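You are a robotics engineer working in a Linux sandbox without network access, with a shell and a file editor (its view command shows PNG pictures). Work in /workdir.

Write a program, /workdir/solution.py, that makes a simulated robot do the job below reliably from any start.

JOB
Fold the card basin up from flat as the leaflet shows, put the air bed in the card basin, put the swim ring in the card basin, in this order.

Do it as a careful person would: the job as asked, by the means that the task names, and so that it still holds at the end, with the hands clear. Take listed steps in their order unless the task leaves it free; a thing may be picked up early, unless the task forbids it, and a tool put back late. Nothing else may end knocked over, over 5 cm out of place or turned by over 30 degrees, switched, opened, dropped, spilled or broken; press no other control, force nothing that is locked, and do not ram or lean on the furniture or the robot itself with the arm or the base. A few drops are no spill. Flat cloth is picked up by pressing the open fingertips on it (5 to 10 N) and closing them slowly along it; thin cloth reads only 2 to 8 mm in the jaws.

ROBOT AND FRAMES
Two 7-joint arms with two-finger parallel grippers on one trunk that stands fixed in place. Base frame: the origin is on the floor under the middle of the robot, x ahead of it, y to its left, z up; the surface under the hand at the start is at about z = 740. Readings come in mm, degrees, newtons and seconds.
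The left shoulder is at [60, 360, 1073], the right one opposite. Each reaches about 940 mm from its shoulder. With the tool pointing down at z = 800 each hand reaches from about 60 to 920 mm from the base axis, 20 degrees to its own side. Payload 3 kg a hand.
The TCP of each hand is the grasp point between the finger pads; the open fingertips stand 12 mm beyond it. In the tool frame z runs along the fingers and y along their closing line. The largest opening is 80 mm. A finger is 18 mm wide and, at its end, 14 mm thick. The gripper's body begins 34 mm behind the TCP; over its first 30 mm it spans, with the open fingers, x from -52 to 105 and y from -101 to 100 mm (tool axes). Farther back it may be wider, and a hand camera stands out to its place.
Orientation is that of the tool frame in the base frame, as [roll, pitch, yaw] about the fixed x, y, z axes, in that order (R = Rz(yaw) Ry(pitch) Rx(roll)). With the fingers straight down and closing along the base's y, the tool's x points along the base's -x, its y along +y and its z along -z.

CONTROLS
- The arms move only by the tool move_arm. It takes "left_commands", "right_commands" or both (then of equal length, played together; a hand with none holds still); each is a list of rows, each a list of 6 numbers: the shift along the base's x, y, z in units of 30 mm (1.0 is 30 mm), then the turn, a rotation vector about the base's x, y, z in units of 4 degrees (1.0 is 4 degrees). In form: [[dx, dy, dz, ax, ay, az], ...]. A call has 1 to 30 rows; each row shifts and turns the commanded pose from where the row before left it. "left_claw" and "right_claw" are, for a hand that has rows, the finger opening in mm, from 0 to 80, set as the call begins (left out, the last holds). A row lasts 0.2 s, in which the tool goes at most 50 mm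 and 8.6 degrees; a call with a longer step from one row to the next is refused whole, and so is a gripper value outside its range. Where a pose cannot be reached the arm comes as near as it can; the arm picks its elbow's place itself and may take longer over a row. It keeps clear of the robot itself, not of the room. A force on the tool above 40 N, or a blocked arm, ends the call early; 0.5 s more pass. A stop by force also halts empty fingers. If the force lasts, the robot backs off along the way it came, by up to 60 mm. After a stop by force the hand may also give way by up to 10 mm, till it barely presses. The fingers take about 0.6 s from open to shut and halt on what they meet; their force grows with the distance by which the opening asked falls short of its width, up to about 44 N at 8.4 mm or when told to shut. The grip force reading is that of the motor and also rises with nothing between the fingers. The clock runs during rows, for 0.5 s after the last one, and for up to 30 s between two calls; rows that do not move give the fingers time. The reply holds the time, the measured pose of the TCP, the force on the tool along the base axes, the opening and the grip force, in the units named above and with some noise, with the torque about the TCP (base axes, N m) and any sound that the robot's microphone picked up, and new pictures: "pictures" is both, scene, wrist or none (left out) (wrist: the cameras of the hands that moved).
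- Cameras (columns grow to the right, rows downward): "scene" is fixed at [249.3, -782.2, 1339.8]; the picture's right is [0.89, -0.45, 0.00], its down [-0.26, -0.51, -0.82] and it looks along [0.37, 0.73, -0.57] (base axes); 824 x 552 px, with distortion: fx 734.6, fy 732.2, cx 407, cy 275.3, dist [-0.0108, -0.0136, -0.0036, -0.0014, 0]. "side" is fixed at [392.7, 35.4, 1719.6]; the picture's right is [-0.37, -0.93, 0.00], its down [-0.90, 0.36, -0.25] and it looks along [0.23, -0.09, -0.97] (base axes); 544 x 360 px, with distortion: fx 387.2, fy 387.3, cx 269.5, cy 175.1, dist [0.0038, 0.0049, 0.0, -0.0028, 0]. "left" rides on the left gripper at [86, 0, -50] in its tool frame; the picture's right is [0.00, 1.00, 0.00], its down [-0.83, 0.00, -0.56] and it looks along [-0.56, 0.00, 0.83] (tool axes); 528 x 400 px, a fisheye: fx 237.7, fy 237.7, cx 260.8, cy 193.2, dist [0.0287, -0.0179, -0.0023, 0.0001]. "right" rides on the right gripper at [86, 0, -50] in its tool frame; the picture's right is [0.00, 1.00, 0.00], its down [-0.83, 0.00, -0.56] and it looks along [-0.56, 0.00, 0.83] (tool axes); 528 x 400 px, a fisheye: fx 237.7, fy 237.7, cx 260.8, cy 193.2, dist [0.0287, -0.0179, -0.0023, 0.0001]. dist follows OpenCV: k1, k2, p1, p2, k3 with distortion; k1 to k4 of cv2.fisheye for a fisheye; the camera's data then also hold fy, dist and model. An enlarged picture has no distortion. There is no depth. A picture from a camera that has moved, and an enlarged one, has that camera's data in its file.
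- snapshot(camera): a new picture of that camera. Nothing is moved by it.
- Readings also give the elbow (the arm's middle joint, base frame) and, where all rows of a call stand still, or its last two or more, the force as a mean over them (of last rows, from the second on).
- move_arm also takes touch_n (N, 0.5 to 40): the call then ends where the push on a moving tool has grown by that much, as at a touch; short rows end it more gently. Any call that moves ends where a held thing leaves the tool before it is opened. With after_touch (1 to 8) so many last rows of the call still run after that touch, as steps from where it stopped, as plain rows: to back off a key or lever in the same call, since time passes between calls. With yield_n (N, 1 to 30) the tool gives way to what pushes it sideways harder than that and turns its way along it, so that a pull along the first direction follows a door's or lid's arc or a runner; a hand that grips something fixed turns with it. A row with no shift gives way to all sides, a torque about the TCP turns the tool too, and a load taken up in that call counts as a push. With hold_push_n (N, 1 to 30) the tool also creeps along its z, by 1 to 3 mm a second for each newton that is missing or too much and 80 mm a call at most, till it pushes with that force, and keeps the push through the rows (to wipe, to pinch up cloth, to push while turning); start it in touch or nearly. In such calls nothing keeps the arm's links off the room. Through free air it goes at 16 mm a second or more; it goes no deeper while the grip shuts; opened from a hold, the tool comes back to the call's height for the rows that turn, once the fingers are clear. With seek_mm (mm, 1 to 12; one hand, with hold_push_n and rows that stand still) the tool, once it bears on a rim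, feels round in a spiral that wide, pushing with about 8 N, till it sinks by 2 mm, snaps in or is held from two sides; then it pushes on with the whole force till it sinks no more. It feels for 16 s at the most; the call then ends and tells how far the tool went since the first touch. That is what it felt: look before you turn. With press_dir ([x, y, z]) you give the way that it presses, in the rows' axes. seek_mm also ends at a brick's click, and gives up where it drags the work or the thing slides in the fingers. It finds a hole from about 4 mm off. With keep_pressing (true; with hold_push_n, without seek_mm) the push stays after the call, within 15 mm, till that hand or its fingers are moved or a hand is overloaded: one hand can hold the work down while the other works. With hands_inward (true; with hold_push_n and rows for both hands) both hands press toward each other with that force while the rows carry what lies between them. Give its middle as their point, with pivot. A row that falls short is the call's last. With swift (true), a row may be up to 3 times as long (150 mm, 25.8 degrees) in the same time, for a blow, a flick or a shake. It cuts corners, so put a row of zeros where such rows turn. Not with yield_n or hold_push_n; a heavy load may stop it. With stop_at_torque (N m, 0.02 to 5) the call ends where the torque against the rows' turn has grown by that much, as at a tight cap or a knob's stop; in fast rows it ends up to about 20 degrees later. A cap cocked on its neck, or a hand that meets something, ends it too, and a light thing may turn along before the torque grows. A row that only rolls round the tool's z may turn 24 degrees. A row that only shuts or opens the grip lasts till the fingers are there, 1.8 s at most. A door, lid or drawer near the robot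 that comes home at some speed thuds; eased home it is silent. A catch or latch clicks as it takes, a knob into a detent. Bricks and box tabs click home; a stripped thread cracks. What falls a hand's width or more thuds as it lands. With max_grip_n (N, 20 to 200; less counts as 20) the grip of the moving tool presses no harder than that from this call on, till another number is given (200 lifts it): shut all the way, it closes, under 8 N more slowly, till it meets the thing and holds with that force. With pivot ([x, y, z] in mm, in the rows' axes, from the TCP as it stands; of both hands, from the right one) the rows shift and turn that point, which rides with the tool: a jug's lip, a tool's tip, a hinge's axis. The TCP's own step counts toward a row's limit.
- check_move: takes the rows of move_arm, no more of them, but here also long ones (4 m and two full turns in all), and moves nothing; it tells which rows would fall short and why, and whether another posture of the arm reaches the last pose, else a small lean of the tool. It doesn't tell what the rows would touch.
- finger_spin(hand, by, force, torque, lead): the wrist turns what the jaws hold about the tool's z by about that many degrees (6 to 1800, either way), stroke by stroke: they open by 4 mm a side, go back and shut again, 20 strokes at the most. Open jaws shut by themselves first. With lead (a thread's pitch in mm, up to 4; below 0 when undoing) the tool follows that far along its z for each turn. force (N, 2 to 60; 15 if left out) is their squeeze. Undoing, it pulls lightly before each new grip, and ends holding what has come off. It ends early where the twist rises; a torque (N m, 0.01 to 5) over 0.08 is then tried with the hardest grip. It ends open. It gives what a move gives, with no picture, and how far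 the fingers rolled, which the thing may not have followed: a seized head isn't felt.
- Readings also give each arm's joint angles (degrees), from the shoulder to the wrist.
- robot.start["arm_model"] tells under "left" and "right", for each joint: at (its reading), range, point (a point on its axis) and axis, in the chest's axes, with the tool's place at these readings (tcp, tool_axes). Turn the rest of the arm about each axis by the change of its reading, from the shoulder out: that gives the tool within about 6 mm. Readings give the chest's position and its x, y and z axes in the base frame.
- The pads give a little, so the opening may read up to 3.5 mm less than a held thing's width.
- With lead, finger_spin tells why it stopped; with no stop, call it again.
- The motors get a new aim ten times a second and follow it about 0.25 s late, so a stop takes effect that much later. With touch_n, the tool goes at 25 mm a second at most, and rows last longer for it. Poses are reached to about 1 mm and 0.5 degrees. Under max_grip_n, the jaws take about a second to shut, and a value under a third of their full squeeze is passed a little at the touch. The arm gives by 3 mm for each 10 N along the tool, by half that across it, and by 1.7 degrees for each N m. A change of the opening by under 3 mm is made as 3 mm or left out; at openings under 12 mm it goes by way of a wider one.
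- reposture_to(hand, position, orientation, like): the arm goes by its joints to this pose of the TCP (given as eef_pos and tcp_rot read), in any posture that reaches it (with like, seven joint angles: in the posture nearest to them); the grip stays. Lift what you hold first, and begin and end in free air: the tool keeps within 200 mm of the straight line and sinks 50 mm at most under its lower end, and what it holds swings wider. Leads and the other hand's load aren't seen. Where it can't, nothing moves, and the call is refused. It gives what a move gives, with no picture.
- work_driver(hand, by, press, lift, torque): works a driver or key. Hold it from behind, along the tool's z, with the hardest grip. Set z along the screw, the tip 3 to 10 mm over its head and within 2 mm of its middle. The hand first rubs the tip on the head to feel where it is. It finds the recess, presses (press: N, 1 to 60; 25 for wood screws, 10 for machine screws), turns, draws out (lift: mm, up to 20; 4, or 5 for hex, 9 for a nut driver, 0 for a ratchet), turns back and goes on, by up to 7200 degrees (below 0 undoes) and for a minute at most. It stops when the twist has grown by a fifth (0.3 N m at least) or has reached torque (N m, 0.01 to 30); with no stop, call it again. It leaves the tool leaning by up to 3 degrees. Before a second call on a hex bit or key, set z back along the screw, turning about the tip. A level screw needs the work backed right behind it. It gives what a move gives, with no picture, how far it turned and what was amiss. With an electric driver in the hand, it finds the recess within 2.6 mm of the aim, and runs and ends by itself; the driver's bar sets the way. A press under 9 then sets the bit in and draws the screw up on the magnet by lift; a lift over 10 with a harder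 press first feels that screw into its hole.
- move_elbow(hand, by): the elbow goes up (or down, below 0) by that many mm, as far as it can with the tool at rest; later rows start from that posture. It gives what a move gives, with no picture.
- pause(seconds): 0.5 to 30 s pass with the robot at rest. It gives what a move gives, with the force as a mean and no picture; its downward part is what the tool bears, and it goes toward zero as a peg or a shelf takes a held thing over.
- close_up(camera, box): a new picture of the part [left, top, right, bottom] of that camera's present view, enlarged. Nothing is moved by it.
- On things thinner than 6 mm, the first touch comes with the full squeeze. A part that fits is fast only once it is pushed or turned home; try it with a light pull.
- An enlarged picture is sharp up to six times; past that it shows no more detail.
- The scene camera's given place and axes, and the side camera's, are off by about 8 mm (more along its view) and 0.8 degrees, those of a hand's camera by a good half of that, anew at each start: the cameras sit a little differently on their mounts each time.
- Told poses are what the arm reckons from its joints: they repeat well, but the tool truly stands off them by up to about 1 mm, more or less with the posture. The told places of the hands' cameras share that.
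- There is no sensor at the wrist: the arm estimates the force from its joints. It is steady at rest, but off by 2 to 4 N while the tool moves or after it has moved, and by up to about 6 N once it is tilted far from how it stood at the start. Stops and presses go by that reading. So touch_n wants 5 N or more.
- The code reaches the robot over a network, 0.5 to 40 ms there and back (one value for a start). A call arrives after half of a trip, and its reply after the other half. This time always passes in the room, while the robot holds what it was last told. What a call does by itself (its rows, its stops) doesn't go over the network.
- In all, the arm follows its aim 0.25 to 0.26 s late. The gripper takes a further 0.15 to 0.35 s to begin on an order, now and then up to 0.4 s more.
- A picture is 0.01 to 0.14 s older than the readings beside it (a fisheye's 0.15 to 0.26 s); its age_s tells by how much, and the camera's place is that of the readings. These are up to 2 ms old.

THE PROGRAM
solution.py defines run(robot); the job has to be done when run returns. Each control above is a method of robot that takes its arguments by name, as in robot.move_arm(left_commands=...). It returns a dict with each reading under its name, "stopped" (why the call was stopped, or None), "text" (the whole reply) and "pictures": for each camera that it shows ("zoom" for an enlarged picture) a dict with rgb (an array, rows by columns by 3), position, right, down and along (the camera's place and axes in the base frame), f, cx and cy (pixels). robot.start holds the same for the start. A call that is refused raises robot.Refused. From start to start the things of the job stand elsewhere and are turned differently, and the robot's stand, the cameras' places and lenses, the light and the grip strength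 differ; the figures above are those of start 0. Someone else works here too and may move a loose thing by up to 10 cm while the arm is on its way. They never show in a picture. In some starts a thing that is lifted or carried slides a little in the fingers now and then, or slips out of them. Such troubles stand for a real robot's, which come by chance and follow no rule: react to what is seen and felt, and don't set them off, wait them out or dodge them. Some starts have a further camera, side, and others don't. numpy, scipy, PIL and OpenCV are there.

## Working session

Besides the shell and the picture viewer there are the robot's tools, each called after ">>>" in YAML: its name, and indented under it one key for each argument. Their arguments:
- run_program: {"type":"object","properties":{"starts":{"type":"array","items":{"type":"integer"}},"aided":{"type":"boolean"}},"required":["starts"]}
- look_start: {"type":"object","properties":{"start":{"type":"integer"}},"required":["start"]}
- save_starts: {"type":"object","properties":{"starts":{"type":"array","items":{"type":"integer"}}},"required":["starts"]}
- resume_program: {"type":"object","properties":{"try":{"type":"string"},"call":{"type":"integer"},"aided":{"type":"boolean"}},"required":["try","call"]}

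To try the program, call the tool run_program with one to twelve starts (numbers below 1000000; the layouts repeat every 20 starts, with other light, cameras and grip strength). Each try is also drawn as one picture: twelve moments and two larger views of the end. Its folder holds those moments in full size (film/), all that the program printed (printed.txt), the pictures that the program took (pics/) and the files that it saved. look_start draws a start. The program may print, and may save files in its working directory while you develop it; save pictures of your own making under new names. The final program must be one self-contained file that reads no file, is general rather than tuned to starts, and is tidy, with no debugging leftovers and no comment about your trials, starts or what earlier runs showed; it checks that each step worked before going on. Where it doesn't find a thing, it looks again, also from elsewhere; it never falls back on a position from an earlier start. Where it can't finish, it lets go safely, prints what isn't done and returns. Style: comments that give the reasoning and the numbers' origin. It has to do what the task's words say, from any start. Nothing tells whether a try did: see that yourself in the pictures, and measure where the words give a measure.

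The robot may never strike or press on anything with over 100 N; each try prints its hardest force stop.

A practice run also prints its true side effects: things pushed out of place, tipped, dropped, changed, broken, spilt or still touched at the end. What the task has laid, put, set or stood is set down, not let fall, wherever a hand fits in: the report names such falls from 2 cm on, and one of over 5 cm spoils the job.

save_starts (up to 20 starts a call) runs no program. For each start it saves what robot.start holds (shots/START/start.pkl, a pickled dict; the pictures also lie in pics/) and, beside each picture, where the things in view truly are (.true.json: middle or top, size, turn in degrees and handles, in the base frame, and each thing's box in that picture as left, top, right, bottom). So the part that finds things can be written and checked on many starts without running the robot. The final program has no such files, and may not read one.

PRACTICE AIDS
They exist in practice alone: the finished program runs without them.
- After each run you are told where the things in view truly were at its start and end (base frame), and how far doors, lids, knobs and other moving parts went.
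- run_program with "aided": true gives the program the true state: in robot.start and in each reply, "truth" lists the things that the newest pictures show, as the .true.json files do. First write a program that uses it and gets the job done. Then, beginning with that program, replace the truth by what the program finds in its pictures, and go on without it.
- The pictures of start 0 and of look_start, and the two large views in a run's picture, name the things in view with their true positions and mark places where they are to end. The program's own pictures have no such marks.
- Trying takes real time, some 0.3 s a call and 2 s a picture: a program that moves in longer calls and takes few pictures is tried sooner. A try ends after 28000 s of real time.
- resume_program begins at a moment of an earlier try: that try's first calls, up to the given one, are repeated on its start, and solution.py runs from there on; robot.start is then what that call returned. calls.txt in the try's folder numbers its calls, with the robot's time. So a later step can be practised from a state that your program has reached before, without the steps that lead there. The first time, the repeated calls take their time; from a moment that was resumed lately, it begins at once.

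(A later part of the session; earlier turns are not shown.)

```bash
cd /workdir && cat src/5_job.py
```

```text
# ---------------------------------------------------------------- the job

# Joint angles (alike for both arms) from the arm's model, with the elbow swung out by
# 35, 50 and 70 degrees. They keep the wrist off its stops when the tool leans.
ELBOW_HIGH = (-73, 35, 88, 144, -51, 47, -36)
ELBOW_OUT = (-73, 50, 89, 143, -63, 59, -28)
ELBOW_WIDE = (-73, 69, 92, 141, -76, 75, 67)
ELBOW_UP = (0, 0, 0, 130, 0, 55, 0)

CLEAR = TABLE + 130     # a TCP this high passes over a flap that stands straight up
LIFTED, UPRIGHT = 40, 76    # least angles of a wall that can be gripped, and that is folded


class Unfinished(Exception):
    """A step has failed for good."""


class Job:
    def __init__(self, robot):
        self.robot, self.arms = robot, Arms(robot)
        self.mounts = {hand: np.zeros(6) for hand in HANDS}
        self.card = self.expected = self.edge = None
        self.posture, self.locked, self.held = ELBOW_HIGH, set(), None
        self.bed, self.ring = Toy('air bed', 40, 82, spot=-35), Toy('swim ring', 54, 54, spot=40)

    # ------------------------------------------------------------ looking

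    def views(self, hands=HANDS):
        """New pictures, after a rest that outlasts a picture's age."""
        self.arms.call('pause', seconds=0.5)
        return [View(hand, self.robot.snapshot(camera=hand)['pictures'][hand], self.mounts) for hand in hands]

    def stand_by(self, height=160):
        """Both hands open above the card's ends, where each camera looks in at it."""
        x, y = np.clip(self.card['x'] - 20, 450, 600), self.card['y']
        self.arms.move({hand: [self.arms.raised(hand, CLEAR)] for hand in HANDS}, step=30)
        self.arms.move({hand: [(np.array([x, y + 200 * END[hand], TABLE + height]), across(hand))]
                        for hand in HANDS}, dict.fromkeys(HANDS, 80), step=35, turn=8)
        for hand in HANDS:
            self.arms.take_posture(hand, self.posture)

    def views_from_front(self, x, y, height):
        """Both cameras looking away from the robot, from either side of y."""
        self.arms.move({hand: [self.arms.raised(hand, CLEAR),
                               (np.array([x, y + 140 * END[hand], TABLE + height]), down(0))]
                        for hand in HANDS}, dict.fromkeys(HANDS, 80), step=35, turn=8)
        return self.views()

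    def survey(self):
        """Find the blank, the table's edge and the toys, and how the cameras truly sit.

        The blank's known outline, seen from two headings of each hand, fixes both its
        own place and each camera's shift and turn on its mount.
        """
        first = [View(hand, self.robot.start['pictures'][hand], self.mounts) for hand in HANDS]
        self.card = find_blank(first)
        for height in (190, 250, 310):
            x, y = (self.card['x'] - 70, self.card['y']) if self.card else (480, 0)
            views = self.views_from_front(np.clip(x, 450, 560), y, height)
            self.card = find_blank(views)
            if self.card:
                self.stand_by()
                views += self.views()
                self.card = fine_fit(views, self.card, PLACE, self.mounts)
                self.edge = find_edge(views)
                if self.edge and all(fits([view], self.card) for view in views):
                    for toy in (self.bed, self.ring):
                        toy.find(views) or toy.find(first)
                    return
        raise Unfinished("the blank or the table's edge was not found")

    def look(self, *guesses):
        """Measure the card anew, starting from these guesses at its shape, the likeliest first."""
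        free = PLACE + WALLS + [ear for ear in EARS if ear[2] not in self.locked]
        free += [crease for end in (-1, 1) if end not in self.locked for crease in FLAPS[end]]

        def best(cards):
            # A later guess has to win by 60 pixels, more than noise in the colours makes.
            return max(enumerate(cards), key=lambda item: sum(view.agreement(item[1]) for view in views)
                       - 60 * bool(item[0]))[1]

        for height in (160, 240, 320):
            self.stand_by(height)
            views = self.views()
            card = best([rough_fit(views, rough_fit(views, guess, PLACE), free) for guess in guesses])
            card = fine_fit(views, card, free)
            if not fits(views, card):
                # It has been moved or has slipped: try every heading.
                card = best([rough_fit(views, guess.changed({'yaw': guess['yaw'] + turn}), PLACE)
                             for guess in guesses for turn in range(0, 360, 30)])
                card = fine_fit(views, rough_fit(views, card, free), free)
            if fits(views, card):
                self.card = card.changed({'yaw': wrapped(card['yaw'])})
                for toy in (self.bed, self.ring):
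                    toy.find(views)
                return
        raise Unfinished('the card is not seen in any shape that it should have')

    # ------------------------------------------------------------ doing a step and checking it

    def achieve(self, what, done, act, tries=3):
        """Act and look until the pictures show that it is done."""
        for _ in range(tries):
            if done():
                return
            self.expected = self.card
            try:
                act()
                self.look(self.expected, self.card)
            except Snag as snag:
                print(f'{what}: {snag}')
                self.let_go_of_all()
                self.look(self.card, self.expected)
        if not done():
            raise Unfinished(f'could not {what}')

    def let_go(self, *hands):
        """Open just enough to leave a wall, and draw out along the fingers."""
        self.arms.move({hand: [(*self.arms.aim[hand], 3), self.arms.drawn_back(hand, 45)] for hand in hands},
                       {hand: max(30, self.arms.width(hand)) for hand in hands})

    def let_go_of_all(self):
        for hand in HANDS:
            try:
                if self.held == hand:
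                    self.set_down(hand, self.arms.aim[hand][0][:2], self.arms.aim[hand][1], TABLE, 80)
                elif self.arms.aim[hand][0][2] < CLEAR:
                    self.let_go(hand)
            except Snag:
                continue

    # ------------------------------------------------------------ toys

    def hover_over(self, toy):
        """Bring a hand over the toy, and follow it until it is seen right under the fingers."""
        for _ in range(6):
            if toy.place is None:
                self.search_for(toy)
            hand = 'left' if toy.place[1] > self.card['y'] else 'right'
            place, rotation = toy.place, self.grasp_heading(toy, hand)
            self.arms.move({hand: [self.arms.raised(hand, CLEAR), (place + (CLEAR - TABLE) * Z, rotation)],
                            OTHER[hand]: self.out_of_the_way(OTHER[hand], place)},
                           {hand: 80}, step=35, turn=8)
            if not toy.find(self.views([hand])):
                toy.place = None
            elif np.linalg.norm(toy.place - place) < 12:
                return hand
        raise Snag(f'the {toy.name} does not stay in sight')

    def out_of_the_way(self, hand, place):
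        """A way for the idle hand that leaves 330 mm for the other one: two hands' reach and more."""
        position, rotation = self.arms.raised(hand, CLEAR)
        position[1] = END[hand] * max(END[hand] * position[1], END[hand] * place[1] + 330)
        return [(position, rotation)]

    def search_for(self, toy):
        for x, y in ((480, 0), (480, -250), (480, 250), (420, -120), (420, 120)):
            if toy.find(self.views_from_front(x, y, 250)):
                return
        raise Unfinished(f'the {toy.name} was not found')

    def grasp_heading(self, toy, hand):
        """The bed is taken across its width, the ring along the basin's wall if it lies near one."""
        yaw = toy.yaw
        if toy is self.ring:
            u, v = self.card.local(toy.place)
            by_end = abs(v) - HALF_V > abs(u) - HALF_U
            yaw = self.card['yaw'] + 90 * by_end if gap_to(self.card, toy.place, HALF_U, HALF_V) < 80 else 0
        middle = -50 * END[hand]
        return down(middle + wrapped(yaw - middle, 180))

    def pick_up(self, toy, lift):
        hand = self.hover_over(toy)
        rotation = self.grasp_heading(toy, hand)
        # Tips 5 mm over the table: below the toy's middle, yet the palm will clear the basin's walls.
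        grasp = toy.place + (5 + TIP) * Z
        self.arms.move({hand: [(grasp + 60 * Z, rotation), (grasp + 20 * Z, rotation)]},
                       {hand: min(80, toy.width + 26)})
        self.arms.move({hand: [(grasp, rotation, 4)]}, touch_n=8)
        if self.arms.reading['stopped']:
            raise Snag(f'a finger came down on something beside the {toy.name}')
        self.arms.grip(hand, 0, max_grip_n=20)      # the gentlest grip there is
        if not 0.3 * toy.width < self.arms.width(hand) < toy.width + 8:
            self.arms.grip(hand, 80, 3)
            raise Snag(f'the {toy.name} is not in the jaws')
        self.held = hand
        self.carry(hand, [(grasp + lift * Z, rotation)])
        return hand

    def carry(self, hand, way):
        width = self.arms.width(hand)
        try:
            self.arms.move({hand: way}, carrying=True, step=15, turn=5)
        finally:
            if self.arms.width(hand) < width - 10 or 'held thing left' in self.arms.reading['text']:
                self.held = None
        if not self.held:
            raise Snag('the toy has slipped out of the fingers')

    def set_down(self, hand, spot, rotation, floor, opening):
        """Lower the toy till it stands; by touch, since it may have slid in the fingers."""
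        self.arms.move({hand: [(np.array([*spot, floor + 4.5 + TIP]), rotation)]}, step=5, touch_n=6)
        self.held = None
        self.arms.grip(hand, opening, 4)
        self.arms.move({hand: [self.arms.raised(hand, CLEAR)]})

    def make_room(self, cards):
        """Set aside a toy that lies where the card, in these places, or the fingers round it will be."""
        def in_the_way(point, toy, places, margin):
            # The blank reaches 115 by 200 mm from its middle; a finger at an ear 140 across.
            return any(gap_to(card, point, 140, 200) < toy.length / 2 + margin for card in places)

        for toy in (self.bed, self.ring):
            for _ in range(4):
                if toy.place is None or not in_the_way(toy.place, toy, cards, 5):
                    break
                # The strip along the table's front, straight out on the toy's own side, is free.
                spot = np.array([max(self.edge + 130, 450), self.card['y'], TABLE])
                outward = np.sign(toy.place[1] - self.card['y'])
                while in_the_way(spot, toy, cards + self.half_circle() + [self.at_work()], 30):
                    spot += 10 * outward * Y
                try:
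                    hand = self.pick_up(toy, lift=15)
                    position, rotation = self.arms.aim[hand]
                    self.carry(hand, [(np.array([*spot[:2], position[2]]), rotation)])
                    self.set_down(hand, spot[:2], rotation, TABLE, 80)
                except Snag as snag:
                    print(f'set the {toy.name} aside: {snag}')
                    self.let_go_of_all()
                if not toy.find(self.views()):
                    self.search_for(toy)
                self.look(self.card)

    def in_basin(self, toy):
        """Whether the toy was last seen on the floor, by a toy's half width from the walls."""
        return toy.place is not None and gap_to(self.card, toy.place, HALF_U - 18, HALF_V - 22) == 0

    def put_in(self, toy):
        hand = self.pick_up(toy, lift=75)   # clears the 49 mm walls even if the toy droops
        # The bed lies across the basin and is held along it; the ring is held across it.
        rotation = down(self.card['yaw']) if toy is self.bed else across(hand, self.card['yaw'])
        spot = self.card.point(0, toy.spot, self.arms.aim[hand][0][2] - TABLE)
        self.arms.move({OTHER[hand]: self.out_of_the_way(OTHER[hand], spot)}, step=35)
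        self.carry(hand, [(spot, rotation), (spot - 50 * Z, rotation)])
        self.set_down(hand, spot[:2], rotation, TABLE + 2, toy.width + 14)
        toy.find(self.views([hand]))

    # ------------------------------------------------------------ placing the card

    def at_edge(self):
        """Where the near wall overhangs the table by half, so that a finger gets under it."""
        return self.card.changed({'x': self.edge + 24 + HALF_U, 'y': 50.0, 'yaw': 0.0})

    def at_work(self):
        """Where the floor is well on the table, and not too near the robot for the elbows."""
        return self.card.changed({'x': max(410.0, self.edge + 20 + HALF_U), 'y': 20.0, 'yaw': 0.0})

    def half_circle(self):
        return [self.at_edge().changed({'yaw': yaw}) for yaw in range(0, 180, 10)]

    def lies(self, goal, x, y, yaw):
        return all(abs(self.card[key] - goal[key]) <= limit for key, limit in zip(PLACE, (x, y, yaw)))

    def press(self, tips):
        """Set fingertips on the card and press with about 15 N (the arm gives 3 mm for 10 N).

        The last millimetres go at under 4 mm/s: a faster touch on the hard table is a blow.
        """
        def at(hand, height):
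            return tips[hand][0] + (TIP + 0.5 + height) * Z, tips[hand][1]

        self.arms.move({hand: [at(hand, 70), at(hand, 5)] for hand in tips}, step=25, turn=8)
        self.arms.move({hand: [(*at(hand, 0), 3), (*at(hand, -4.75), 7)] for hand in tips})

    def drag(self):
        """Press both hands on the card and draw it toward the edge, turning it by 35 degrees at most.

        The hands stand on a line that stays near y, which suits both arms and keeps
        them off the leaflet behind the blank.
        """
        self.make_room(between(self.card, self.at_edge(), 8) + self.half_circle())
        card, goal = self.card, self.at_edge()
        if abs(card['yaw']) > 35:
            goal = between(card, goal, 2)[0]
        line = (card['yaw'] - goal['yaw']) / 2 - card['yaw']

        def tips(place, height):
            heading = place['yaw'] + line
            return {hand: (place.point(height=height) + 112 * END[hand] * ray(heading + 90, X, Y),
                           across(hand, heading)) for hand in HANDS}

        self.arms.move({hand: [pose] for hand, pose in tips(card, 140).items()}, dict.fromkeys(HANDS, 50),
                       step=30, turn=8)
        self.press(tips(card, 2))
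        self.expected = goal
        # 8 mm or 3 degrees a row: drawn faster, the pads stick and slip.
        rows = int(max(4, np.linalg.norm(goal.point() - card.point()) / 8, abs(goal['yaw'] - card['yaw']) / 3))
        height = self.arms.aim['left'][0][2] - TABLE
        self.arms.move({hand: [(*tips(place, height)[hand], 1) for place in between(card, goal, rows)]
                        for hand in HANDS})

    def take_wall(self, hand, side, angle, v, radius=34.0):
        """Grip a raised long wall at v and bring it to this angle."""
        wall, now = LongWall(self.card, side, v, hand), min(self.card['wall', side], 90)
        self.arms.move({hand: [wall.grip(now, 75), wall.grip(now, radius)]}, {hand: 30}, step=25, turn=8)
        self.shut_on_wall(hand)
        self.arms.move({hand: [(*wall.grip(angle, radius), 3)]})
        return wall

    def shut_on_wall(self, hand):
        self.arms.grip(hand, 0, max_grip_n=200)
        if not 0.8 < self.arms.width(hand) < 4:
            raise Snag('the long wall is not in the jaws')

    # ------------------------------------------------------------ long walls

    def scoop(self):
        """Lift the overhanging near wall with the right hand and crease it; ends gripping it.

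        Closed jaws can't come level at the table's edge, so the hand leans 60 degrees
        and lifts the wall on one pad, which follows the edge so that it never slides up.
        """
        card, opening = self.card, 80
        wall = LongWall(card, -1, -55, 'right')

        def lifting(angle):
            return wall.pad(wall.outside(angle), np.interp(angle, [40, 68], [60, 68]), opening,
                            np.interp(angle, [0, 15, 30, 60], [22, 20.3, 19.5, 18.5]))

        touching, rotation = lifting(0)
        under = touching - 5 * Z
        wide = under - 1.5 * wall.face(60)
        above = wide + 34 * wall.along(60)
        self.arms.move({'right': [(above + 90 * Z, rotation), (above + 10 * Z, rotation)]},
                       {'right': opening, 'left': 76}, step=25, turn=8)
        self.press({'left': (card.point(0, 55, 2), across('left', card['yaw']))})
        self.arms.move({'right': [(above, rotation), (wide, rotation, 4), (under, rotation, 1), (touching, rotation, 2)]
                        + [(*lifting(angle), 1) for angle in range(4, 69, 4)]})
        # Close in steps, moving in as the jaws narrow, so that the pad keeps its place on the wall.
        position, rotation = wall.grip(68, 39.5)
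        for opening in (60, 40, 20, 0):
            self.arms.move({'right': [(position + max(0, opening / 2 - 1) * wall.face(68), rotation, 2)]},
                           {'right': opening}, max_grip_n=200)
        self.shut_on_wall('right')
        self.expected = card.changed({('wall', -1): 60.0})
        # The left hand waits wide of the circle that the right one will sweep.
        self.arms.move({'left': [self.arms.drawn_back('left', 60), (np.array([450, 520, 1000.0]), across('left'))]},
                       step=30)
        # The crease springs back by about half: 122 degrees, all the hand can lean, leave 60.
        self.arms.move({'right': [(*wall.grip(angle, 39.5), 1) for angle in [*range(74, 123, 6), *range(114, 77, -6)]]})

    def swing_round(self):
        """With the near wall in the right hand, turn the card till that wall is the far one."""
        start = self.expected.changed({'yaw': wrapped(self.card['yaw'] + 90) - 90})
        goal = self.at_edge().changed({'yaw': -180.0})

        def holding(card, lift, angle):
            return LongWall(card, -1, -55, 'right', lift).grip(angle, 39.5)

        # Lifted on the held side, the flaps pass over the table's edge when they come back in.
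        way = [holding(start, 0, 72), (*holding(start, 33, 52), 5)]
        way += [(*holding(card, 33, 52), 1) for card in between(start, goal, 30)]
        way += [(*holding(goal, 8, 62), 3), (*holding(goal, 2, 68), 3)]
        self.expected = between(start, goal, 1)[0]
        self.arms.move({'right': way}, carrying=True)
        self.let_go('right')

    def turn_first_wall_away(self):
        if max(self.card[wall] for wall in WALLS) < LIFTED:
            self.bring_to_edge()
            self.scoop()
        else:
            # The wall is up, but the card was lost on its way round: take it again.
            if self.card['wall', 1] > self.card['wall', -1]:
                self.card = self.expected = self.card.half_turned()
            self.arms.move({'left': [(np.array([450, 520, 1000.0]), across('left'))]}, step=30)
            self.arms.take_posture('right', ELBOW_UP)
            self.take_wall('right', -1, 72, -55, 39.5)
        self.swing_round()

    def first_wall_is_far(self):
        if abs(self.card['yaw']) > 90:
            self.card = self.card.half_turned()
        return self.card['wall', 1] >= LIFTED and abs(self.card['yaw']) < 30

    def bring_to_edge(self):
        self.achieve("draw the blank to the table's edge", lambda: self.lies(self.at_edge(), 3, 15, 2), self.drag, 8)
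        self.expected = self.card

    def lift_second_wall(self):
        self.bring_to_edge()
        self.scoop()
        self.slide_to_work(39.5)

    def slide_to_work(self, radius=None):
        """Slide the card by its near wall; without the grip's `radius`, take that wall first."""
        if radius is None:
            radius = 34.0
            self.take_wall('right', -1, max(78, min(self.card['wall', -1], 88)), -55)
        angle, goal = max(78, min(self.card['wall', -1], 88)), self.at_work()
        self.expected = self.expected.changed({key: goal[key] for key in PLACE})
        self.arms.move({'right': [LongWall(goal, -1, -55, 'right', lift=1).grip(angle, radius)]}, step=8, turn=3)
        self.let_go('right')

    def settle(self):
        """See that the card is where the hands can work on it, with no toy in the way."""
        self.make_room(between(self.card, self.at_work(), 4))
        self.achieve('slide the card into place', lambda: self.lies(self.at_work(), 12, 25, 6), self.slide_to_work)
        self.expected = self.card

    def stand_wall(self, side):
        """Sweep a wall in to 150 degrees, the crease's limit, so that it springs back to upright.

        The other hand holds the card by the opposite wall.
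        """
        self.settle()
        hand = 'left' if side > 0 else 'right'
        self.take_wall(OTHER[hand], -side, 84 if self.card['wall', -side] >= UPRIGHT else 78, -62 * END[hand])
        wall, opening = LongWall(self.card, side, 58 * END[hand], hand), 30

        def pushing(angle):
            return wall.pad(wall.outside(angle, 38), 90, opening, 0)

        position, rotation = wall.pad(wall.outside(min(55, self.card['wall', side] - 6)), 90, opening, 9, gap=2)
        self.arms.move({hand: [(position + 40 * Z, rotation), (position, rotation)]}, {hand: opening})
        self.expected = self.card.changed({('wall', side): 85.0})
        self.arms.move({hand: [(*pushing(90), 6)] + [(*pushing(angle), 1) for angle in np.linspace(90, 150, 15)[1:]]})
        self.arms.call('pause', seconds=10)     # a crease that is held takes more set
        self.arms.move({hand: [(*pushing(angle), 1) for angle in np.linspace(150, 90, 8)[1:]]
                        + [(*wall.grip(85, 45), 3), wall.grip(85, 80)]})
        self.let_go(OTHER[hand])

    # ------------------------------------------------------------ ears and end walls

    def fold_ear(self, side, end):
        """Push an ear in with a finger's back while the other hand holds its wall."""
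        self.settle()
        card, hand, opening = self.card, 'left' if end > 0 else 'right', 30
        # With the wall at 80 degrees the ear's tip rides clear of the floor.
        wall = self.take_wall(OTHER[hand], side, 80, -62 * end)

        def pushing(angle):
            return ear_pose(card, side, end, 80, angle, opening)

        def above(position, rotation):
            return np.array([*position[:2], TABLE + 75]), down(lean_and_yaw(hand, rotation)[1])

        position, rotation = pushing(0)
        beside = position + 12 * side * card.u, rotation
        self.arms.move({hand: [above(*beside), beside]}, {hand: opening}, turn=8)
        self.expected = card.changed({('ear', side, end): 78.0, ('wall', side): 86.0})
        # Going on 45 mm along the floor folds it far past square; it springs back to nearly square.
        position, rotation = pushing(90)
        clear = position + 15 * end * card.v, rotation
        self.arms.move({hand: [(*pushing(0), 3)] + [(*pushing(angle), 1) for angle in np.arange(7.5, 91, 7.5)]
                        + [(position - 45 * end * card.v, rotation, 8), (*clear, 8), above(*clear)]})
        # A wall stays where it is let go, and only an upright one keeps its ears under the wall top.
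        self.arms.move({OTHER[hand]: [(*wall.grip(89), 3)]})
        self.let_go(OTHER[hand])

    def roll_end(self, end):
        """Raise an end wall, roll its inner wall over the ears and press the tabs into the floor."""
        self.settle()
        card, hand, opening = self.card, 'left' if end > 0 else 'right', 36
        holder, flap = OTHER[hand], EndFlap(card, end)
        self.arms.move({hand: [(np.array([480, 220 * end, TABLE + 160]), down(0))]}, step=35, turn=8)
        self.arms.take_posture(hand, ELBOW_WIDE)
        wall, pivot = self.take_wall(holder, -1, 84, -74 * end), card.point(0, -end * HALF_V)

        def tilted(tilt, angle=84):
            (position, rotation), turn = wall.grip(angle), turned(card.u, end * tilt)
            return pivot + turn @ (position - pivot), turn @ rotation

        def outer_pad(point, lean, rows=3):
            return (*flap.pose(point, lean, opening / 2), rows)

        def inner_pad(point, rows=3):
            return (*flap.pose(point, 0, -opening / 2), rows)

        def inner_back(point, lean, rows=3):
            return (*flap.pose(point, lean, -opening / 2 - 12), rows)

        def under_tip(tilt, outer, inner, lean, depth=16, gap=1):
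            point = flap.tip(tilt, outer, inner) - depth * ray(90 - lean) + gap * ray(-lean)
            return flap.pose(point, lean, opening / 2)

        # Tilting the card by 10 degrees lifts the flap's tip 50 mm: room for a finger under it.
        self.arms.move({holder: [(*tilted(tilt), 1) for tilt in np.linspace(0, 10, 7)[1:]]})
        self.arms.move({hand: [under_tip(10, 0, 0, 35, -40, 5), under_tip(10, 0, 0, 35, 16, 5),
                               (*under_tip(10, 0, 0, 35), 2)]}, {hand: opening}, turn=8)
        # The pad keeps the tip up while the card is laid down again; all three creases give a little.
        stages = [(7, 7, 13, 35), (4, 15, 30, 33), (0, 30, 48, 28)]
        self.arms.move({holder: [(*tilted(stage[0]), 3) for stage in stages] + [(*tilted(0, 88), 4)],
                        hand: [(*under_tip(*stage), 3) for stage in stages] + [(*under_tip(0, 45, 62, 25), 4)]})
        self.expected = card.changed(dict(zip(FLAPS[end], (48.0, 42.0, 0.0))))
        # The outer wall stops at the ears, and the pad creases the inner wall over it to level.
        self.arms.move({hand: [outer_pad((28, 76), 20, 4), outer_pad((8, 82), 15), outer_pad(flap.over(100, 34), 15)]
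                        + [outer_pad(flap.over(angle, 34), lean, 2)
                           for angle, lean in ((115, 15), (130, 15), (145, 15), (160, 15), (170, 10), (178, 10))]})
        # That finger is now on the wrong side. Let the flap spring back, and come again with the other.
        self.arms.move({hand: [outer_pad(point, 15) for point in ((-30, 70), (0, 90), (40, 100))]
                        + [inner_back((45, 100), 15), inner_back((45, 76), 15)]})
        self.arms.move({hand: [inner_back((20, 76), 15), inner_back((-1, 79), 15), inner_back(flap.over(137, 38), 15, 4)]
                        + [inner_back(flap.over(angle, 38), lean, 2) for angle, lean in ((150, 12), (165, 8), (180, 4))]
                        + [inner_pad(point) for point in ((-25, 40), (-23, 30), (-21.5, 20), (-20.5, 10))]})
        clicks = self.arms.clicks
        for opening in (26, 16):
            self.arms.grip(hand, opening, max_grip_n=200)
        self.expected = card.changed({**dict.fromkeys(FLAPS[end], 90.0), ('ear', -1, end): 90.0, ('ear', 1, end): 90.0})
        self.seat_tabs(hand, flap, clicks)
        self.locked.add(end)
        self.let_go(hand, holder)

    def seat_tabs(self, hand, flap, clicks):
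        """Hold the double wall loosely at its own 7 mm, and press on its top with the palm.

        Wider, the tabs stand on the floor beside their slots; squeezed, the pads keep
        them from dropping in. Each of the two clicks as it goes home.
        """
        def pressing(depth):
            # The finished wall's top is 49 mm high, and its middle 2.5 mm inside the crease.
            return flap.pose((-2.5, 2 + OUTER - PALM - TIP - depth), 0, 0)

        for opening in (7.5, 7.0, 6.6, 7.5):
            self.arms.grip(hand, opening, 4)
            self.arms.grip(OTHER[hand], 30, 3)      # lets the card centre itself in the jaws
            self.arms.move({hand: [(*pressing(-4), 2), (*pressing(4.5), 9)]})
            if self.arms.clicks >= clicks + 2:
                return
            self.arms.move({hand: [(*pressing(-7), 3)]}, {hand: 14})
        raise Snag('the tabs have not clicked home')

    # ------------------------------------------------------------ the whole job

    def fold_basin(self):
        """The leaflet's order: long walls, ears, end walls."""
        self.survey()
        self.achieve('lift the first long wall', self.first_wall_is_far, self.turn_first_wall_away, 4)
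        self.achieve('lift the second long wall', lambda: self.card['wall', -1] >= LIFTED, self.lift_second_wall)
        self.posture = ELBOW_OUT
        self.look(self.card)
        for side in (1, -1):
            self.achieve('stand a long wall up', lambda: self.card['wall', side] >= UPRIGHT,
                         lambda: self.stand_wall(side))
        for end in (1, -1):
            for side in (-1, 1):
                self.achieve('fold an ear in', lambda: self.card['ear', side, end] >= 55,
                             lambda: self.fold_ear(side, end))
        for end in (1, -1):
            self.achieve('close an end wall', lambda: end in self.locked, lambda: self.roll_end(end))

    def fill_basin(self, toy):
        self.achieve(f'put the {toy.name} in', lambda: self.in_basin(toy), lambda: self.put_in(toy), 5)


def run(robot):
    job = Job(robot)
    to_do = [('fold the card basin', job.fold_basin),
             ('put the air bed in it', lambda: job.fill_basin(job.bed)),
             ('put the swim ring in it', lambda: job.fill_basin(job.ring))]
    try:
        while to_do:
            to_do[0][1]()
            to_do.pop(0)
        print('Done: the basin is folded, with the air bed and the swim ring in it.')
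    except (Snag, Unfinished) as trouble:
        job.let_go_of_all()
        print(f'Stopped: {trouble}. Not done:', ', '.join(what for what, _ in to_do))
```

```bash
cd /workdir && cat lg v2 dev/off.py; ls runs | tail -5; ./lg 060 all | cut -c1-230 | sed -n '/#2[6-9][0-9]/,$p' | head -120
```

```text
#!/bin/bash
# lg RUNDIR-glob [all]: estimates, troubles and big forces
for d in runs/$1*/; do echo "### $d"; python3 - $d/log.txt "$2" <<'P'
import sys,re
for l in open(sys.argv[1]):
    l=l.rstrip(); F=[abs(int(x)) for m in re.findall(r'F\(([^)]*)\)',l) for x in m.split(',')]
    if sys.argv[2]=='all' or '>>' in l or l.startswith('!!') or (F and max(F)>22) or 'REFUSED' in l or (not l.startswith('#') and sys.argv[2]!='bad') or 'Error' in l:
        l=re.sub(r' E 0 0 0 0 R 0 0 0 L 0 0 0','',l); l=l.replace('; the commanded pose is now the measured one','')
        print(l[:230])
P
done
#!/bin/bash
# last side + last scene picture of the newest run, side by side
d=$(ls -d runs/*/ | tail -1)
python3 - "$d" "$@" <<'P'
import cv2,glob,sys,numpy as np
d=sys.argv[1]; pats=sys.argv[2:] or ['side','scene']
ims=[]
for p in pats:
    k=-1
    if ':' in p: p,k=p.split(':'); k=int(k)
    f=sorted(glob.glob(d+'pics/*'+p+'*.png'))[k] if not p.startswith('film') else sorted(glob.glob(d+'film/*.png'))[k]
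    a=cv2.imread(f); ims.append(cv2.resize(a,(int(a.shape[1]*400/a.shape[0]),400),interpolation=cv2.INTER_AREA))
rows=[np.hstack(ims[i:i+2]) for i in range(0,len(ims),2)]; w=max(r.shape[1] for r in rows)
cv2.imwrite('tmp/v.png',np.vstack([np.pad(r,((0,0),(0,w-r.shape[1]),(0,0))) for r in rows]))
P
import sys,glob,json,pickle; sys.path.insert(0,'/workdir/dev')
from main import *
def load(f,m):
    p=json.load(open(f[:-4]+'.json')); p['rgb']=cv2.imread(f)[...,::-1].copy()
    v=View('left' if 'left' in f else 'right',p,m); v.rgb=p['rgb']; return v
def state(run,k=0): return pickle.load(open(sorted(glob.glob(run+'/state_*.pkl'))[k],'rb'))
def pics(run): return sorted(f for f in glob.glob(run+'/pics/*.png') if ('left' in f or 'right' in f))
057_start11
058_start11
059_start11
060_start11
061_start11
#260 [435] fold_ear:1048 l:(487,81,775) F(0,0,1) w1.8 s52(123,-63,56,-18) r:(480,-105,815) F(0,-1,0) w30.4 s47(133,-71,50,-15)
#261 [436] fold_ear:1051 l:(482,81,775) F(0,0,-1) w1.8 s48(128,-73,49,-10) r:(480,-105,815) F(-1,0,0) w30.4 s47(132,-70,51,-15)
#262 [438] let_go:712 l:(482,80,820) F(-1,0,0) w29.7 s48(130,-68,52,-12) r:(480,-105,815) F(-1,0,0) w30.4 s47(132,-70,51,-15)
#263 [439] stand_by:629 l:(483,81,870) F(0,0,0) w29.7 s47(131,-62,56,-15) r:(481,-105,870) F(-1,0,-2) w30.4 s47(134,-64,55,-18)
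#264 [441] stand_by:630 l:(450,217,900) F(-1,-1,1) w80.1 s48(148,-62,56,-27) r:(451,-182,900) F(0,-1,-2) w80.1 s47(145,-62,56,-23)
#265 [442] stand_by:633 l:(450,217,900) F(0,0,0) w80.1 s48(148,-62,56,-27)
#266 [442] stand_by:633 r:(450,-183,900) F(0,-1,-1) w80.1 s46(146,-61,55,-24)
== #269 look est (414.1,17.5,1.5) W 87 87 E 77 77 80 79 R 0 -5 5 L 0 -2 2   bed(450,-258)e(1,0) ring(461,387)e(0,-2)
        true (414.0,18.0,1.0) W 87 87 E 75 75 75 75 R 0 0 0 L 0 0 0
#270 [447] roll_end:1059 l:(481,220,900) F(-1,-1,0) w80.1 s30(145,-46,44,51)
#271 [449] roll_end:1060 l:(480,220,900) F(0,-1,1) w80.1 s66(142,-73,72,66)
#272 [452] take_wall:898 r:(345,-59,774) F(0,1,0) w30.1 s41(144,-83,41,12)
#273 [453] shut_on_wall:904 r:(346,-59,774) F(0,1,0) w1.8 s41(144,-83,41,12)
#274 [454] take_wall:900 r:(344,-58,774) F(0,0,0) w1.8 s40(145,-87,41,16)
#275 [456] roll_end:1081 r:(344,-65,779) F(0,0,1) w1.8 s40(148,-98,31,20)
#276 [458] roll_end:1082 l:(409,195,800) F(0,2,0) w36.1 s80(153,-92,39,58) r:(344,-65,779) F(0,-1,0) w1.8 s40(148,-98,31,20)
#277 [461] roll_end:1086 l:(410,159,822) F(0,2,-1) w36.3 s77(152,-93,47,73) r:(347,-59,776) F(0,1,0) w1.8 s42(144,-82,41,10)
#278 [466] roll_end:1090 l:(413,69,806) F(0,2,4) w36.1 s72(141,-92,59,91) r:(347,-59,775) F(1,0,0) w1.8 s41(144,-82,41,11)
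#279 [470] roll_end:1094 l:(410,195,819) F(0,0,1) w36.1 s73(153,-91,55,73) r:(346,-59,775) F(0,1,1) w1.8 s41(144,-82,41,10)
#280 [476] roll_end:1096 l:(412,116,762) F(-1,-1,2) w36.3 s70(140,-94,65,90) r:(346,-59,775) F(0,1,-1) w1.8 s41(144,-82,41,10)
#281 [477] roll_end:1101 l:(412,115,762) F(0,-3,2) w26.6 s69(141,-94,65,90) r:(346,-58,775) F(0,2,0) w1.8 s41(144,-82,41,10)
#282 [478] roll_end:1101 l:(411,114,762) F(-2,-6,1) w16.7 s69(140,-94,65,90) r:(347,-57,775) F(2,6,0) w1.8 s42(144,-82,41,10)
#283 [479] seat_tabs:1118 l:(412,116,762) F(0,0,1) w6.6 s69(141,-94,65,90) r:(346,-59,775) F(-1,0,-1) w1.8 s41(144,-82,41,10) >> stopped in row 2 (left hand): the held thing left the tool
#284 [480] seat_tabs:1118 l:(412,116,762) F(0,0,-1) w7.3 s69(141,-94,65,90) r:(347,-59,775) F(0,1,0) w1.8 s41(144,-82,41,11)
#285 [482] seat_tabs:1119 l:(412,116,762) F(0,0,0) w7.3 s69(141,-94,65,90) r:(347,-59,775) F(-1,0,0) w29.7 s41(144,-82,41,11)
#286 [485] seat_tabs:1120 l:(412,116,755) F(1,2,12) w7.7 s69(140,-95,64,91) r:(346,-59,775) F(-1,0,0) w29.7 s41(144,-82,41,11) >> heard: click, click
#287 [487] let_go:712 l:(412,116,796) F(0,-1,0) w30.4 s69(142,-89,67,89) r:(345,-58,821) F(0,0,-2) w29.7 s40(147,-73,42,5)
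#288 [488] stand_by:629 l:(411,116,870) F(-1,-1,0) w30.4 s69(144,-79,72,86) r:(345,-59,870) F(-1,0,-1) w29.7 s40(149,-64,47,0)
#289 [491] stand_by:630 l:(450,218,900) F(0,-1,-1) w79.6 s77(146,-79,80,-20) r:(450,-182,900) F(-1,0,-1) w80.1 s46(146,-61,55,-24)
#290 [493] stand_by:633 l:(450,218,900) F(0,-1,1) w79.6 s48(148,-62,57,-27)
#291 [494] stand_by:633 r:(450,-183,900) F(0,0,-1) w80.1 s47(146,-62,56,-23)
== #294 look est (415.5,19.3,1.6) W 87 87 E 75 90 76 90 R 2 -3 3 L 90 90 90   bed(449,-258)e(0,0) ring(461,387)e(0,-2)
        true (415.0,18.0,2.0) W 88 87 E 75 90 75 90 R 1 1 1 L 89 89 90
#295 [498] roll_end:1059 r:(480,-220,900) F(-2,0,0) w80.1 s30(145,-46,44,51)
#296 [500] roll_end:1060 r:(480,-220,900) F(1,0,0) w80.1 s66(142,-74,72,67)
#297 [502] take_wall:898 l:(342,90,775) F(0,0,1) w30.1 s42(148,-86,42,13)
#298 [504] shut_on_wall:904 l:(343,91,775) F(0,-1,0) w1.8 s42(148,-86,42,13)
#299 [505] take_wall:900 l:(341,91,775) F(0,0,0) w1.8 s42(149,-91,42,18)
#300 [506] roll_end:1081 l:(341,98,779) F(0,0,0) w1.8 s43(152,-102,32,22)
#301 [509] roll_end:1082 l:(341,98,779) F(0,0,0) w1.8 s43(152,-102,32,22) r:(421,-158,800) F(-1,0,-1) w35.6 s80(148,-91,39,60)
#302 [512] roll_end:1086 l:(343,91,776) F(0,0,2) w2.0 s42(148,-86,41,13) r:(420,-122,822) F(0,-1,-2) w35.9 s72(147,-90,43,74)
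#303 [517] roll_end:1090 l:(343,91,775) F(-1,1,2) w1.8 s42(148,-85,41,12) r:(417,-32,805) F(0,0,0) w35.6 s68(136,-88,55,89)
#304 [521] roll_end:1094 l:(343,91,775) F(-1,0,3) w1.8 s43(148,-85,42,12) r:(421,-158,819) F(0,-1,-1) w35.6 s68(149,-88,51,74)
#305 [527] roll_end:1096 l:(343,92,775) F(1,-1,1) w1.8 s43(148,-84,42,11) r:(419,-78,782) F(-1,0,6) w35.6 s63(136,-87,63,89) >> stopped in row 28 (right hand): the force on the tool passed its limit at 45 N (the readings are from 
!! close an end wall: stopped in row 28 (right hand): the force on the tool passed its limit at 45 N (the readings are from after the stop)
#306 [529] let_go:712 l:(343,92,819) F(0,1,0) w29.7 s41(151,-74,44,6) r:(419,-78,782) F(0,0,4) w35.9 s63(136,-87,63,89)
#307 [531] let_go:712 l:(343,91,820) F(0,0,0) w29.7 s41(151,-74,44,6) r:(419,-77,826) F(-2,0,-1) w35.6 s62(138,-81,65,87)
#308 [532] stand_by:629 l:(343,92,870) F(0,-1,-1) w29.7 s43(153,-66,49,1) r:(420,-78,869) F(0,0,-1) w35.6 s62(139,-75,68,85)
#309 [534] stand_by:630 l:(450,220,900) F(0,-1,1) w79.6 s49(148,-64,57,-26) r:(450,-181,899) F(0,0,0) w79.9 s72(144,-77,77,-16)
#310 [535] stand_by:633 l:(450,220,900) F(0,-1,1) w79.6 s48(148,-63,56,-26)
#311 [537] stand_by:633 r:(450,-180,900) F(-1,0,1) w79.9 s47(145,-62,56,-23)
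== #314 look est (415.1,21.2,2.2) W 90 91 E 71 90 76 90 R 3 21 3 L 90 90 90   bed(450,-257)e(1,1) ring(461,387)e(0,-2)
        true (414.0,20.0,2.0) W 90 91 E 70 90 70 90 R 1 28 0 L 89 89 90
#315 [542] roll_end:1059 r:(480,-221,900) F(-2,0,0) w79.9 s30(145,-46,44,51)
#316 [543] roll_end:1060 r:(480,-220,900) F(-1,0,-1) w79.9 s66(142,-74,72,66)
#317 [546] take_wall:898 l:(344,93,774) F(-1,0,1) w29.7 s44(148,-83,42,10)
#318 [547] shut_on_wall:904 l:(344,94,775) F(0,-1,1) w1.8 s44(148,-83,42,10)
#319 [548] take_wall:900 l:(340,93,775) F(0,-1,-1) w1.8 s41(150,-90,41,19)
#320 [550] roll_end:1081 l:(340,99,779) F(0,-1,0) w1.8 s42(152,-102,32,23)
#321 [552] roll_end:1082 l:(340,100,779) F(0,0,-1) w1.8 s42(152,-102,32,22) r:(422,-156,799) F(0,0,0) w36.3 s77(148,-89,36,59)
#322 [556] roll_end:1086 l:(343,93,775) F(0,-1,0) w1.8 s42(148,-85,42,13) r:(421,-121,822) F(0,0,-1) w36.3 s73(147,-89,43,73)
#323 [561] roll_end:1090 l:(343,93,775) F(-1,-1,0) w1.8 s42(148,-85,42,13) r:(417,-30,805) F(-1,0,0) w36.3 s67(136,-88,55,89)
#324 [564] roll_end:1094 l:(343,93,775) F(-1,0,0) w1.8 s42(148,-85,42,13) r:(422,-157,819) F(0,1,-1) w36.3 s68(148,-87,51,73)
#325 [570] roll_end:1096 l:(343,93,775) F(-1,0,0) w1.8 s42(148,-85,42,13) r:(420,-78,762) F(0,-1,-1) w36.3 s64(136,-90,60,89)
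#326 [572] roll_end:1101 l:(342,94,775) F(-1,3,1) w1.8 s42(149,-85,42,13) r:(420,-79,762) F(2,-3,0) w26.8 s64(136,-90,60,89)
#327 [573] roll_end:1101 l:(342,96,775) F(-3,7,1) w1.8 s42(149,-86,41,13) r:(421,-80,763) F(4,-9,2) w17.2 s64(136,-90,61,89)
#328 [574] seat_tabs:1118 l:(342,97,775) F(-5,11,1) w1.8 s42(149,-86,41,14) r:(421,-81,763) F(4,-12,5) w10.1 s64(136,-90,61,88)
#329 [576] seat_tabs:1119 l:(342,93,775) F(0,0,0) w29.7 s42(148,-85,41,13) r:(419,-78,762) F(0,0,-1) w8.4 s64(136,-90,60,89)
#330 [579] seat_tabs:1120 l:(342,93,775) F(0,0,0) w29.7 s42(148,-85,41,13) r:(419,-78,754) F(0,-2,12) w8.4 s64(135,-90,60,89)
#331 [580] seat_tabs:1123 l:(342,93,775) F(0,0,0) w29.7 s42(148,-85,41,13) r:(419,-77,762) F(0,0,0) w14.3 s64(136,-90,60,89)
#332 [581] seat_tabs:1118 l:(342,93,775) F(0,0,0) w29.7 s42(148,-85,41,13) r:(419,-77,762) F(0,0,0) w6.8 s64(136,-90,60,89)
#333 [582] seat_tabs:1119 l:(342,93,775) F(0,0,0) w29.7 s42(148,-85,41,13) r:(419,-77,762) F(0,0,0) w6.8 s64(136,-90,60,89)
#334 [585] seat_tabs:1120 l:(342,93,775) F(0,0,0) w29.7 s42(148,-85,41,13) r:(419,-78,754) F(-1,-2,8) w6.8 s64(135,-91,60,89)
#335 [586] seat_tabs:1123 l:(342,93,775) F(0,0,0) w29.7 s42(148,-85,41,13) r:(419,-77,762) F(-1,0,-1) w13.9 s64(136,-90,60,89)
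#336 [588] seat_tabs:1118 l:(342,93,775) F(0,0,0) w29.7 s42(148,-85,41,13) r:(419,-77,762) F(-1,0,0) w5.5 s64(136,-90,60,89)
#337 [589] seat_tabs:1119 l:(342,93,775) F(0,0,0) w29.7 s42(148,-85,41,13) r:(419,-77,762) F(-1,0,-1) w5.5 s64(136,-90,60,89)
#338 [592] seat_tabs:1120 l:(342,93,775) F(0,0,0) w29.7 s42(148,-85,41,13) r:(419,-77,754) F(-1,-3,9) w5.7 s64(135,-91,60,89)
#339 [593] seat_tabs:1123 l:(342,93,775) F(0,0,0) w29.7 s42(148,-85,41,13) r:(419,-77,762) F(1,0,-1) w13.9 s64(136,-90,60,89)
#340 [595] seat_tabs:1118 l:(342,93,775) F(0,0,0) w29.7 s42(148,-85,41,13) r:(419,-78,762) F(1,0,-1) w7.7 s64(136,-90,60,89)
#341 [596] seat_tabs:1119 l:(342,93,775) F(0,0,0) w29.7 s42(148,-85,41,13) r:(419,-78,762) F(1,0,-1) w7.7 s64(136,-90,60,89)
#342 [598] seat_tabs:1120 l:(342,93,775) F(0,0,0) w29.7 s42(148,-85,41,13) r:(419,-78,754) F(0,-2,8) w7.7 s64(135,-90,60,89)
#343 [600] seat_tabs:1123 l:(342,93,775) F(0,0,0) w29.7 s42(148,-85,41,13) r:(419,-78,762) F(-1,0,-2) w13.6 s64(136,-90,61,89)
!! close an end wall: the tabs have not clicked home
#344 [601] let_go:712 l:(341,93,820) F(0,-1,0) w29.7 s41(152,-76,43,8) r:(419,-78,763) F(0,0,-1) w13.6 s64(136,-90,61,89)
#345 [604] let_go:712 l:(341,93,820) F(0,-1,0) w29.7 s41(152,-76,43,8) r:(418,-77,808) F(0,-1,-1) w29.7 s64(138,-84,63,87)
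#346 [605] stand_by:629 l:(341,93,870) F(0,0,-1) w29.7 s41(154,-66,47,2) r:(419,-78,871) F(-1,0,0) w29.7 s64(139,-76,68,84)
#347 [608] stand_by:630 l:(450,222,900) F(0,0,-1) w79.6 s49(148,-63,57,-27) r:(450,-178,901) F(-2,0,-1) w79.9 s73(144,-77,77,-16)
#348 [608] stand_by:633 l:(450,222,900) F(0,0,0) w79.6 s49(148,-63,57,-27)
#349 [610] stand_by:633 r:(450,-180,900) F(-1,1,0) w79.9 s47(145,-62,56,-23)
== #352 look est (414.7,25.1,2.4) W 87 87 E 66 90 76 90 R 6 23 1 L 90 90 90   bed(450,-258)e(1,0) ring(461,387)e(0,-2)
        true (414.0,24.0,2.0) W 87 88 E 68 90 67 90 R 4 28 0 L 89 89 90
#353 [614] roll_end:1059 r:(480,-220,900) F(-2,1,-1) w79.9 s30(145,-46,44,51)
#354 [616] roll_end:1060 r:(480,-220,900) F(-1,0,-2) w79.9 s66(142,-73,72,66)
#355 [619] take_wall:898 l:(341,96,774) F(0,0,0) w29.9 s42(149,-88,42,15)
#356 [620] shut_on_wall:904 l:(341,96,774) F(0,0,0) w1.8 s42(149,-88,42,15)
#357 [621] take_wall:900 l:(340,96,775) F(1,0,-1) w1.8 s41(150,-91,42,19)
#358 [623] roll_end:1081 l:(339,103,779) F(0,0,0) w1.8 s42(152,-103,32,23)
#359 [626] roll_end:1082 l:(340,102,779) F(-1,1,0) w1.8 s42(152,-102,32,23) r:(422,-153,799) F(-2,1,-1) w36.3 s77(148,-90,36,60)
#360 [629] roll_end:1086 l:(342,96,775) F(0,-1,1) w1.8 s42(149,-86,41,13) r:(421,-117,822) F(0,1,-1) w36.3 s72(147,-89,43,73)
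#361 [634] roll_end:1090 l:(342,96,775) F(0,0,2) w1.8 s42(149,-86,41,13) r:(416,-27,805) F(-2,1,0) w36.3 s67(135,-88,55,89)
#362 [637] roll_end:1094 l:(342,96,775) F(1,-1,-1) w1.8 s42(149,-86,41,13) r:(422,-153,820) F(-1,0,0) w36.3 s68(148,-87,51,73)
#363 [643] roll_end:1096 l:(342,96,775) F(0,0,-1) w1.8 s42(149,-86,42,13) r:(418,-74,762) F(0,1,-1) w36.3 s64(135,-90,60,89)
#364 [644] roll_end:1101 l:(342,97,775) F(0,3,0) w1.8 s42(149,-86,42,13) r:(419,-75,762) F(2,-2,0) w26.8 s64(135,-90,60,89)
#365 [645] roll_end:1101 l:(341,98,775) F(-3,7,2) w1.8 s42(149,-86,42,14) r:(420,-77,762) F(4,-6,0) w16.9 s64(135,-90,60,89)
#366 [647] seat_tabs:1118 l:(341,100,774) F(-5,12,1) w1.8 s42(149,-86,42,14) r:(421,-78,763) F(3,-11,6) w9.9 s64(135,-90,61,88)
#367 [648] seat_tabs:1119 l:(342,96,775) F(-1,0,1) w29.7 s42(149,-86,42,13) r:(418,-74,762) F(0,1,0) w7.9 s64(135,-90,60,88)
#368 [651] seat_tabs:1120 l:(342,96,775) F(-1,0,1) w29.7 s42(149,-86,42,13) r:(418,-74,754) F(-1,-3,12) w7.9 s64(135,-90,60,89)
#369 [652] seat_tabs:1123 l:(342,96,775) F(-1,0,1) w29.7 s42(149,-86,42,13) r:(418,-74,762) F(1,0,0) w14.1 s64(135,-90,61,88)
#370 [654] seat_tabs:1118 l:(342,96,775) F(-1,0,1) w29.7 s42(149,-86,42,13) r:(418,-74,762) F(1,0,0) w7.9 s64(135,-90,61,88)
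#371 [655] seat_tabs:1119 l:(342,96,775) F(-1,0,1) w29.7 s42(149,-86,42,13) r:(418,-74,762) F(1,1,0) w7.9 s64(135,-90,61,88)
#372 [658] seat_tabs:1120 l:(342,96,775) F(-1,0,1) w29.7 s42(149,-86,42,13) r:(418,-74,754) F(0,-1,9) w7.9 s64(135,-91,60,89)
#373 [659] seat_tabs:1123 l:(342,96,775) F(-1,0,1) w29.7 s42(149,-86,42,13) r:(418,-74,762) F(0,1,0) w13.9 s64(135,-90,60,89)
#374 [661] seat_tabs:1118 l:(342,96,775) F(-1,0,1) w29.7 s42(149,-86,42,13) r:(418,-74,762) F(-1,1,0) w5.9 s64(135,-90,60,88)
#375 [662] seat_tabs:1119 l:(342,96,775) F(-1,0,1) w29.7 s42(149,-86,42,13) r:(418,-74,762) F(-1,1,0) w5.9 s64(135,-90,60,88)
#376 [665] seat_tabs:1120 l:(342,96,775) F(-1,0,1) w29.7 s42(149,-86,42,13) r:(418,-74,754) F(-2,-1,9) w5.9 s64(135,-90,60,89)
#377 [666] seat_tabs:1123 l:(342,96,775) F(-1,0,1) w29.7 s42(149,-86,42,13) r:(418,-74,763) F(0,1,0) w13.9 s64(135,-90,60,88)
#378 [668] seat_tabs:1118 l:(342,96,775) F(-1,0,1) w29.7 s42(149,-86,42,13) r:(418,-74,763) F(0,1,0) w7.7 s64(135,-90,60,88)
#379 [669] seat_tabs:1119 l:(342,96,775) F(-1,0,1) w29.7 s42(149,-86,42,13) r:(418,-74,763) F(0,1,0) w7.7 s64(135,-90,60,88)
#380 [671] seat_tabs:1120 l:(342,96,775) F(-1,0,1) w29.7 s42(149,-86,42,13) r:(418,-74,754) F(-1,-2,9) w7.7 s64(135,-90,60,89)
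#381 [672] seat_tabs:1123 l:(342,96,775) F(-1,0,1) w29.7 s42(149,-86,42,13) r:(418,-74,763) F(-1,1,-2) w13.9 s64(135,-89,60,88)
```

```bash
cd /workdir && ls start0/pics; ls runs/060_start11 runs/060_start11/film; ls tmp | head -80
```

```text
000_left.json
000_left.png
000_right.json
000_right.png
000_scene.json
000_scene.png
000_side.json
000_side.png
runs/060_start11:
calls.txt
film
film.png
log.txt
pics
printed.txt
solution.py
state_011.pkl
state_032.pkl
state_043.pkl
state_068.pkl
state_096.pkl
state_113.pkl
state_124.pkl
state_141.pkl
state_152.pkl
state_172.pkl
state_179.pkl
state_194.pkl
state_209.pkl
state_224.pkl
state_239.pkl
state_254.pkl
state_269.pkl
state_294.pkl
state_314.pkl
state_352.pkl
state_390.pkl

runs/060_start11/film:
00_0s.png
01_25s.png
02_61s.png
03_90s.png
04_117s.png
05_156s.png
06_217s.png
07_272s.png
08_341s.png
09_434s.png
10_601s.png
11_684s.png
k1.py
k2.py
k3.py
lay.py
log.txt
sheet.py
sheet0.png
sheet1.png
sheet2.png
sheet3.png
sheet4.png
sol_ears.py
t1.py
top.png
top.py
top2.py
v.png
w.png
```

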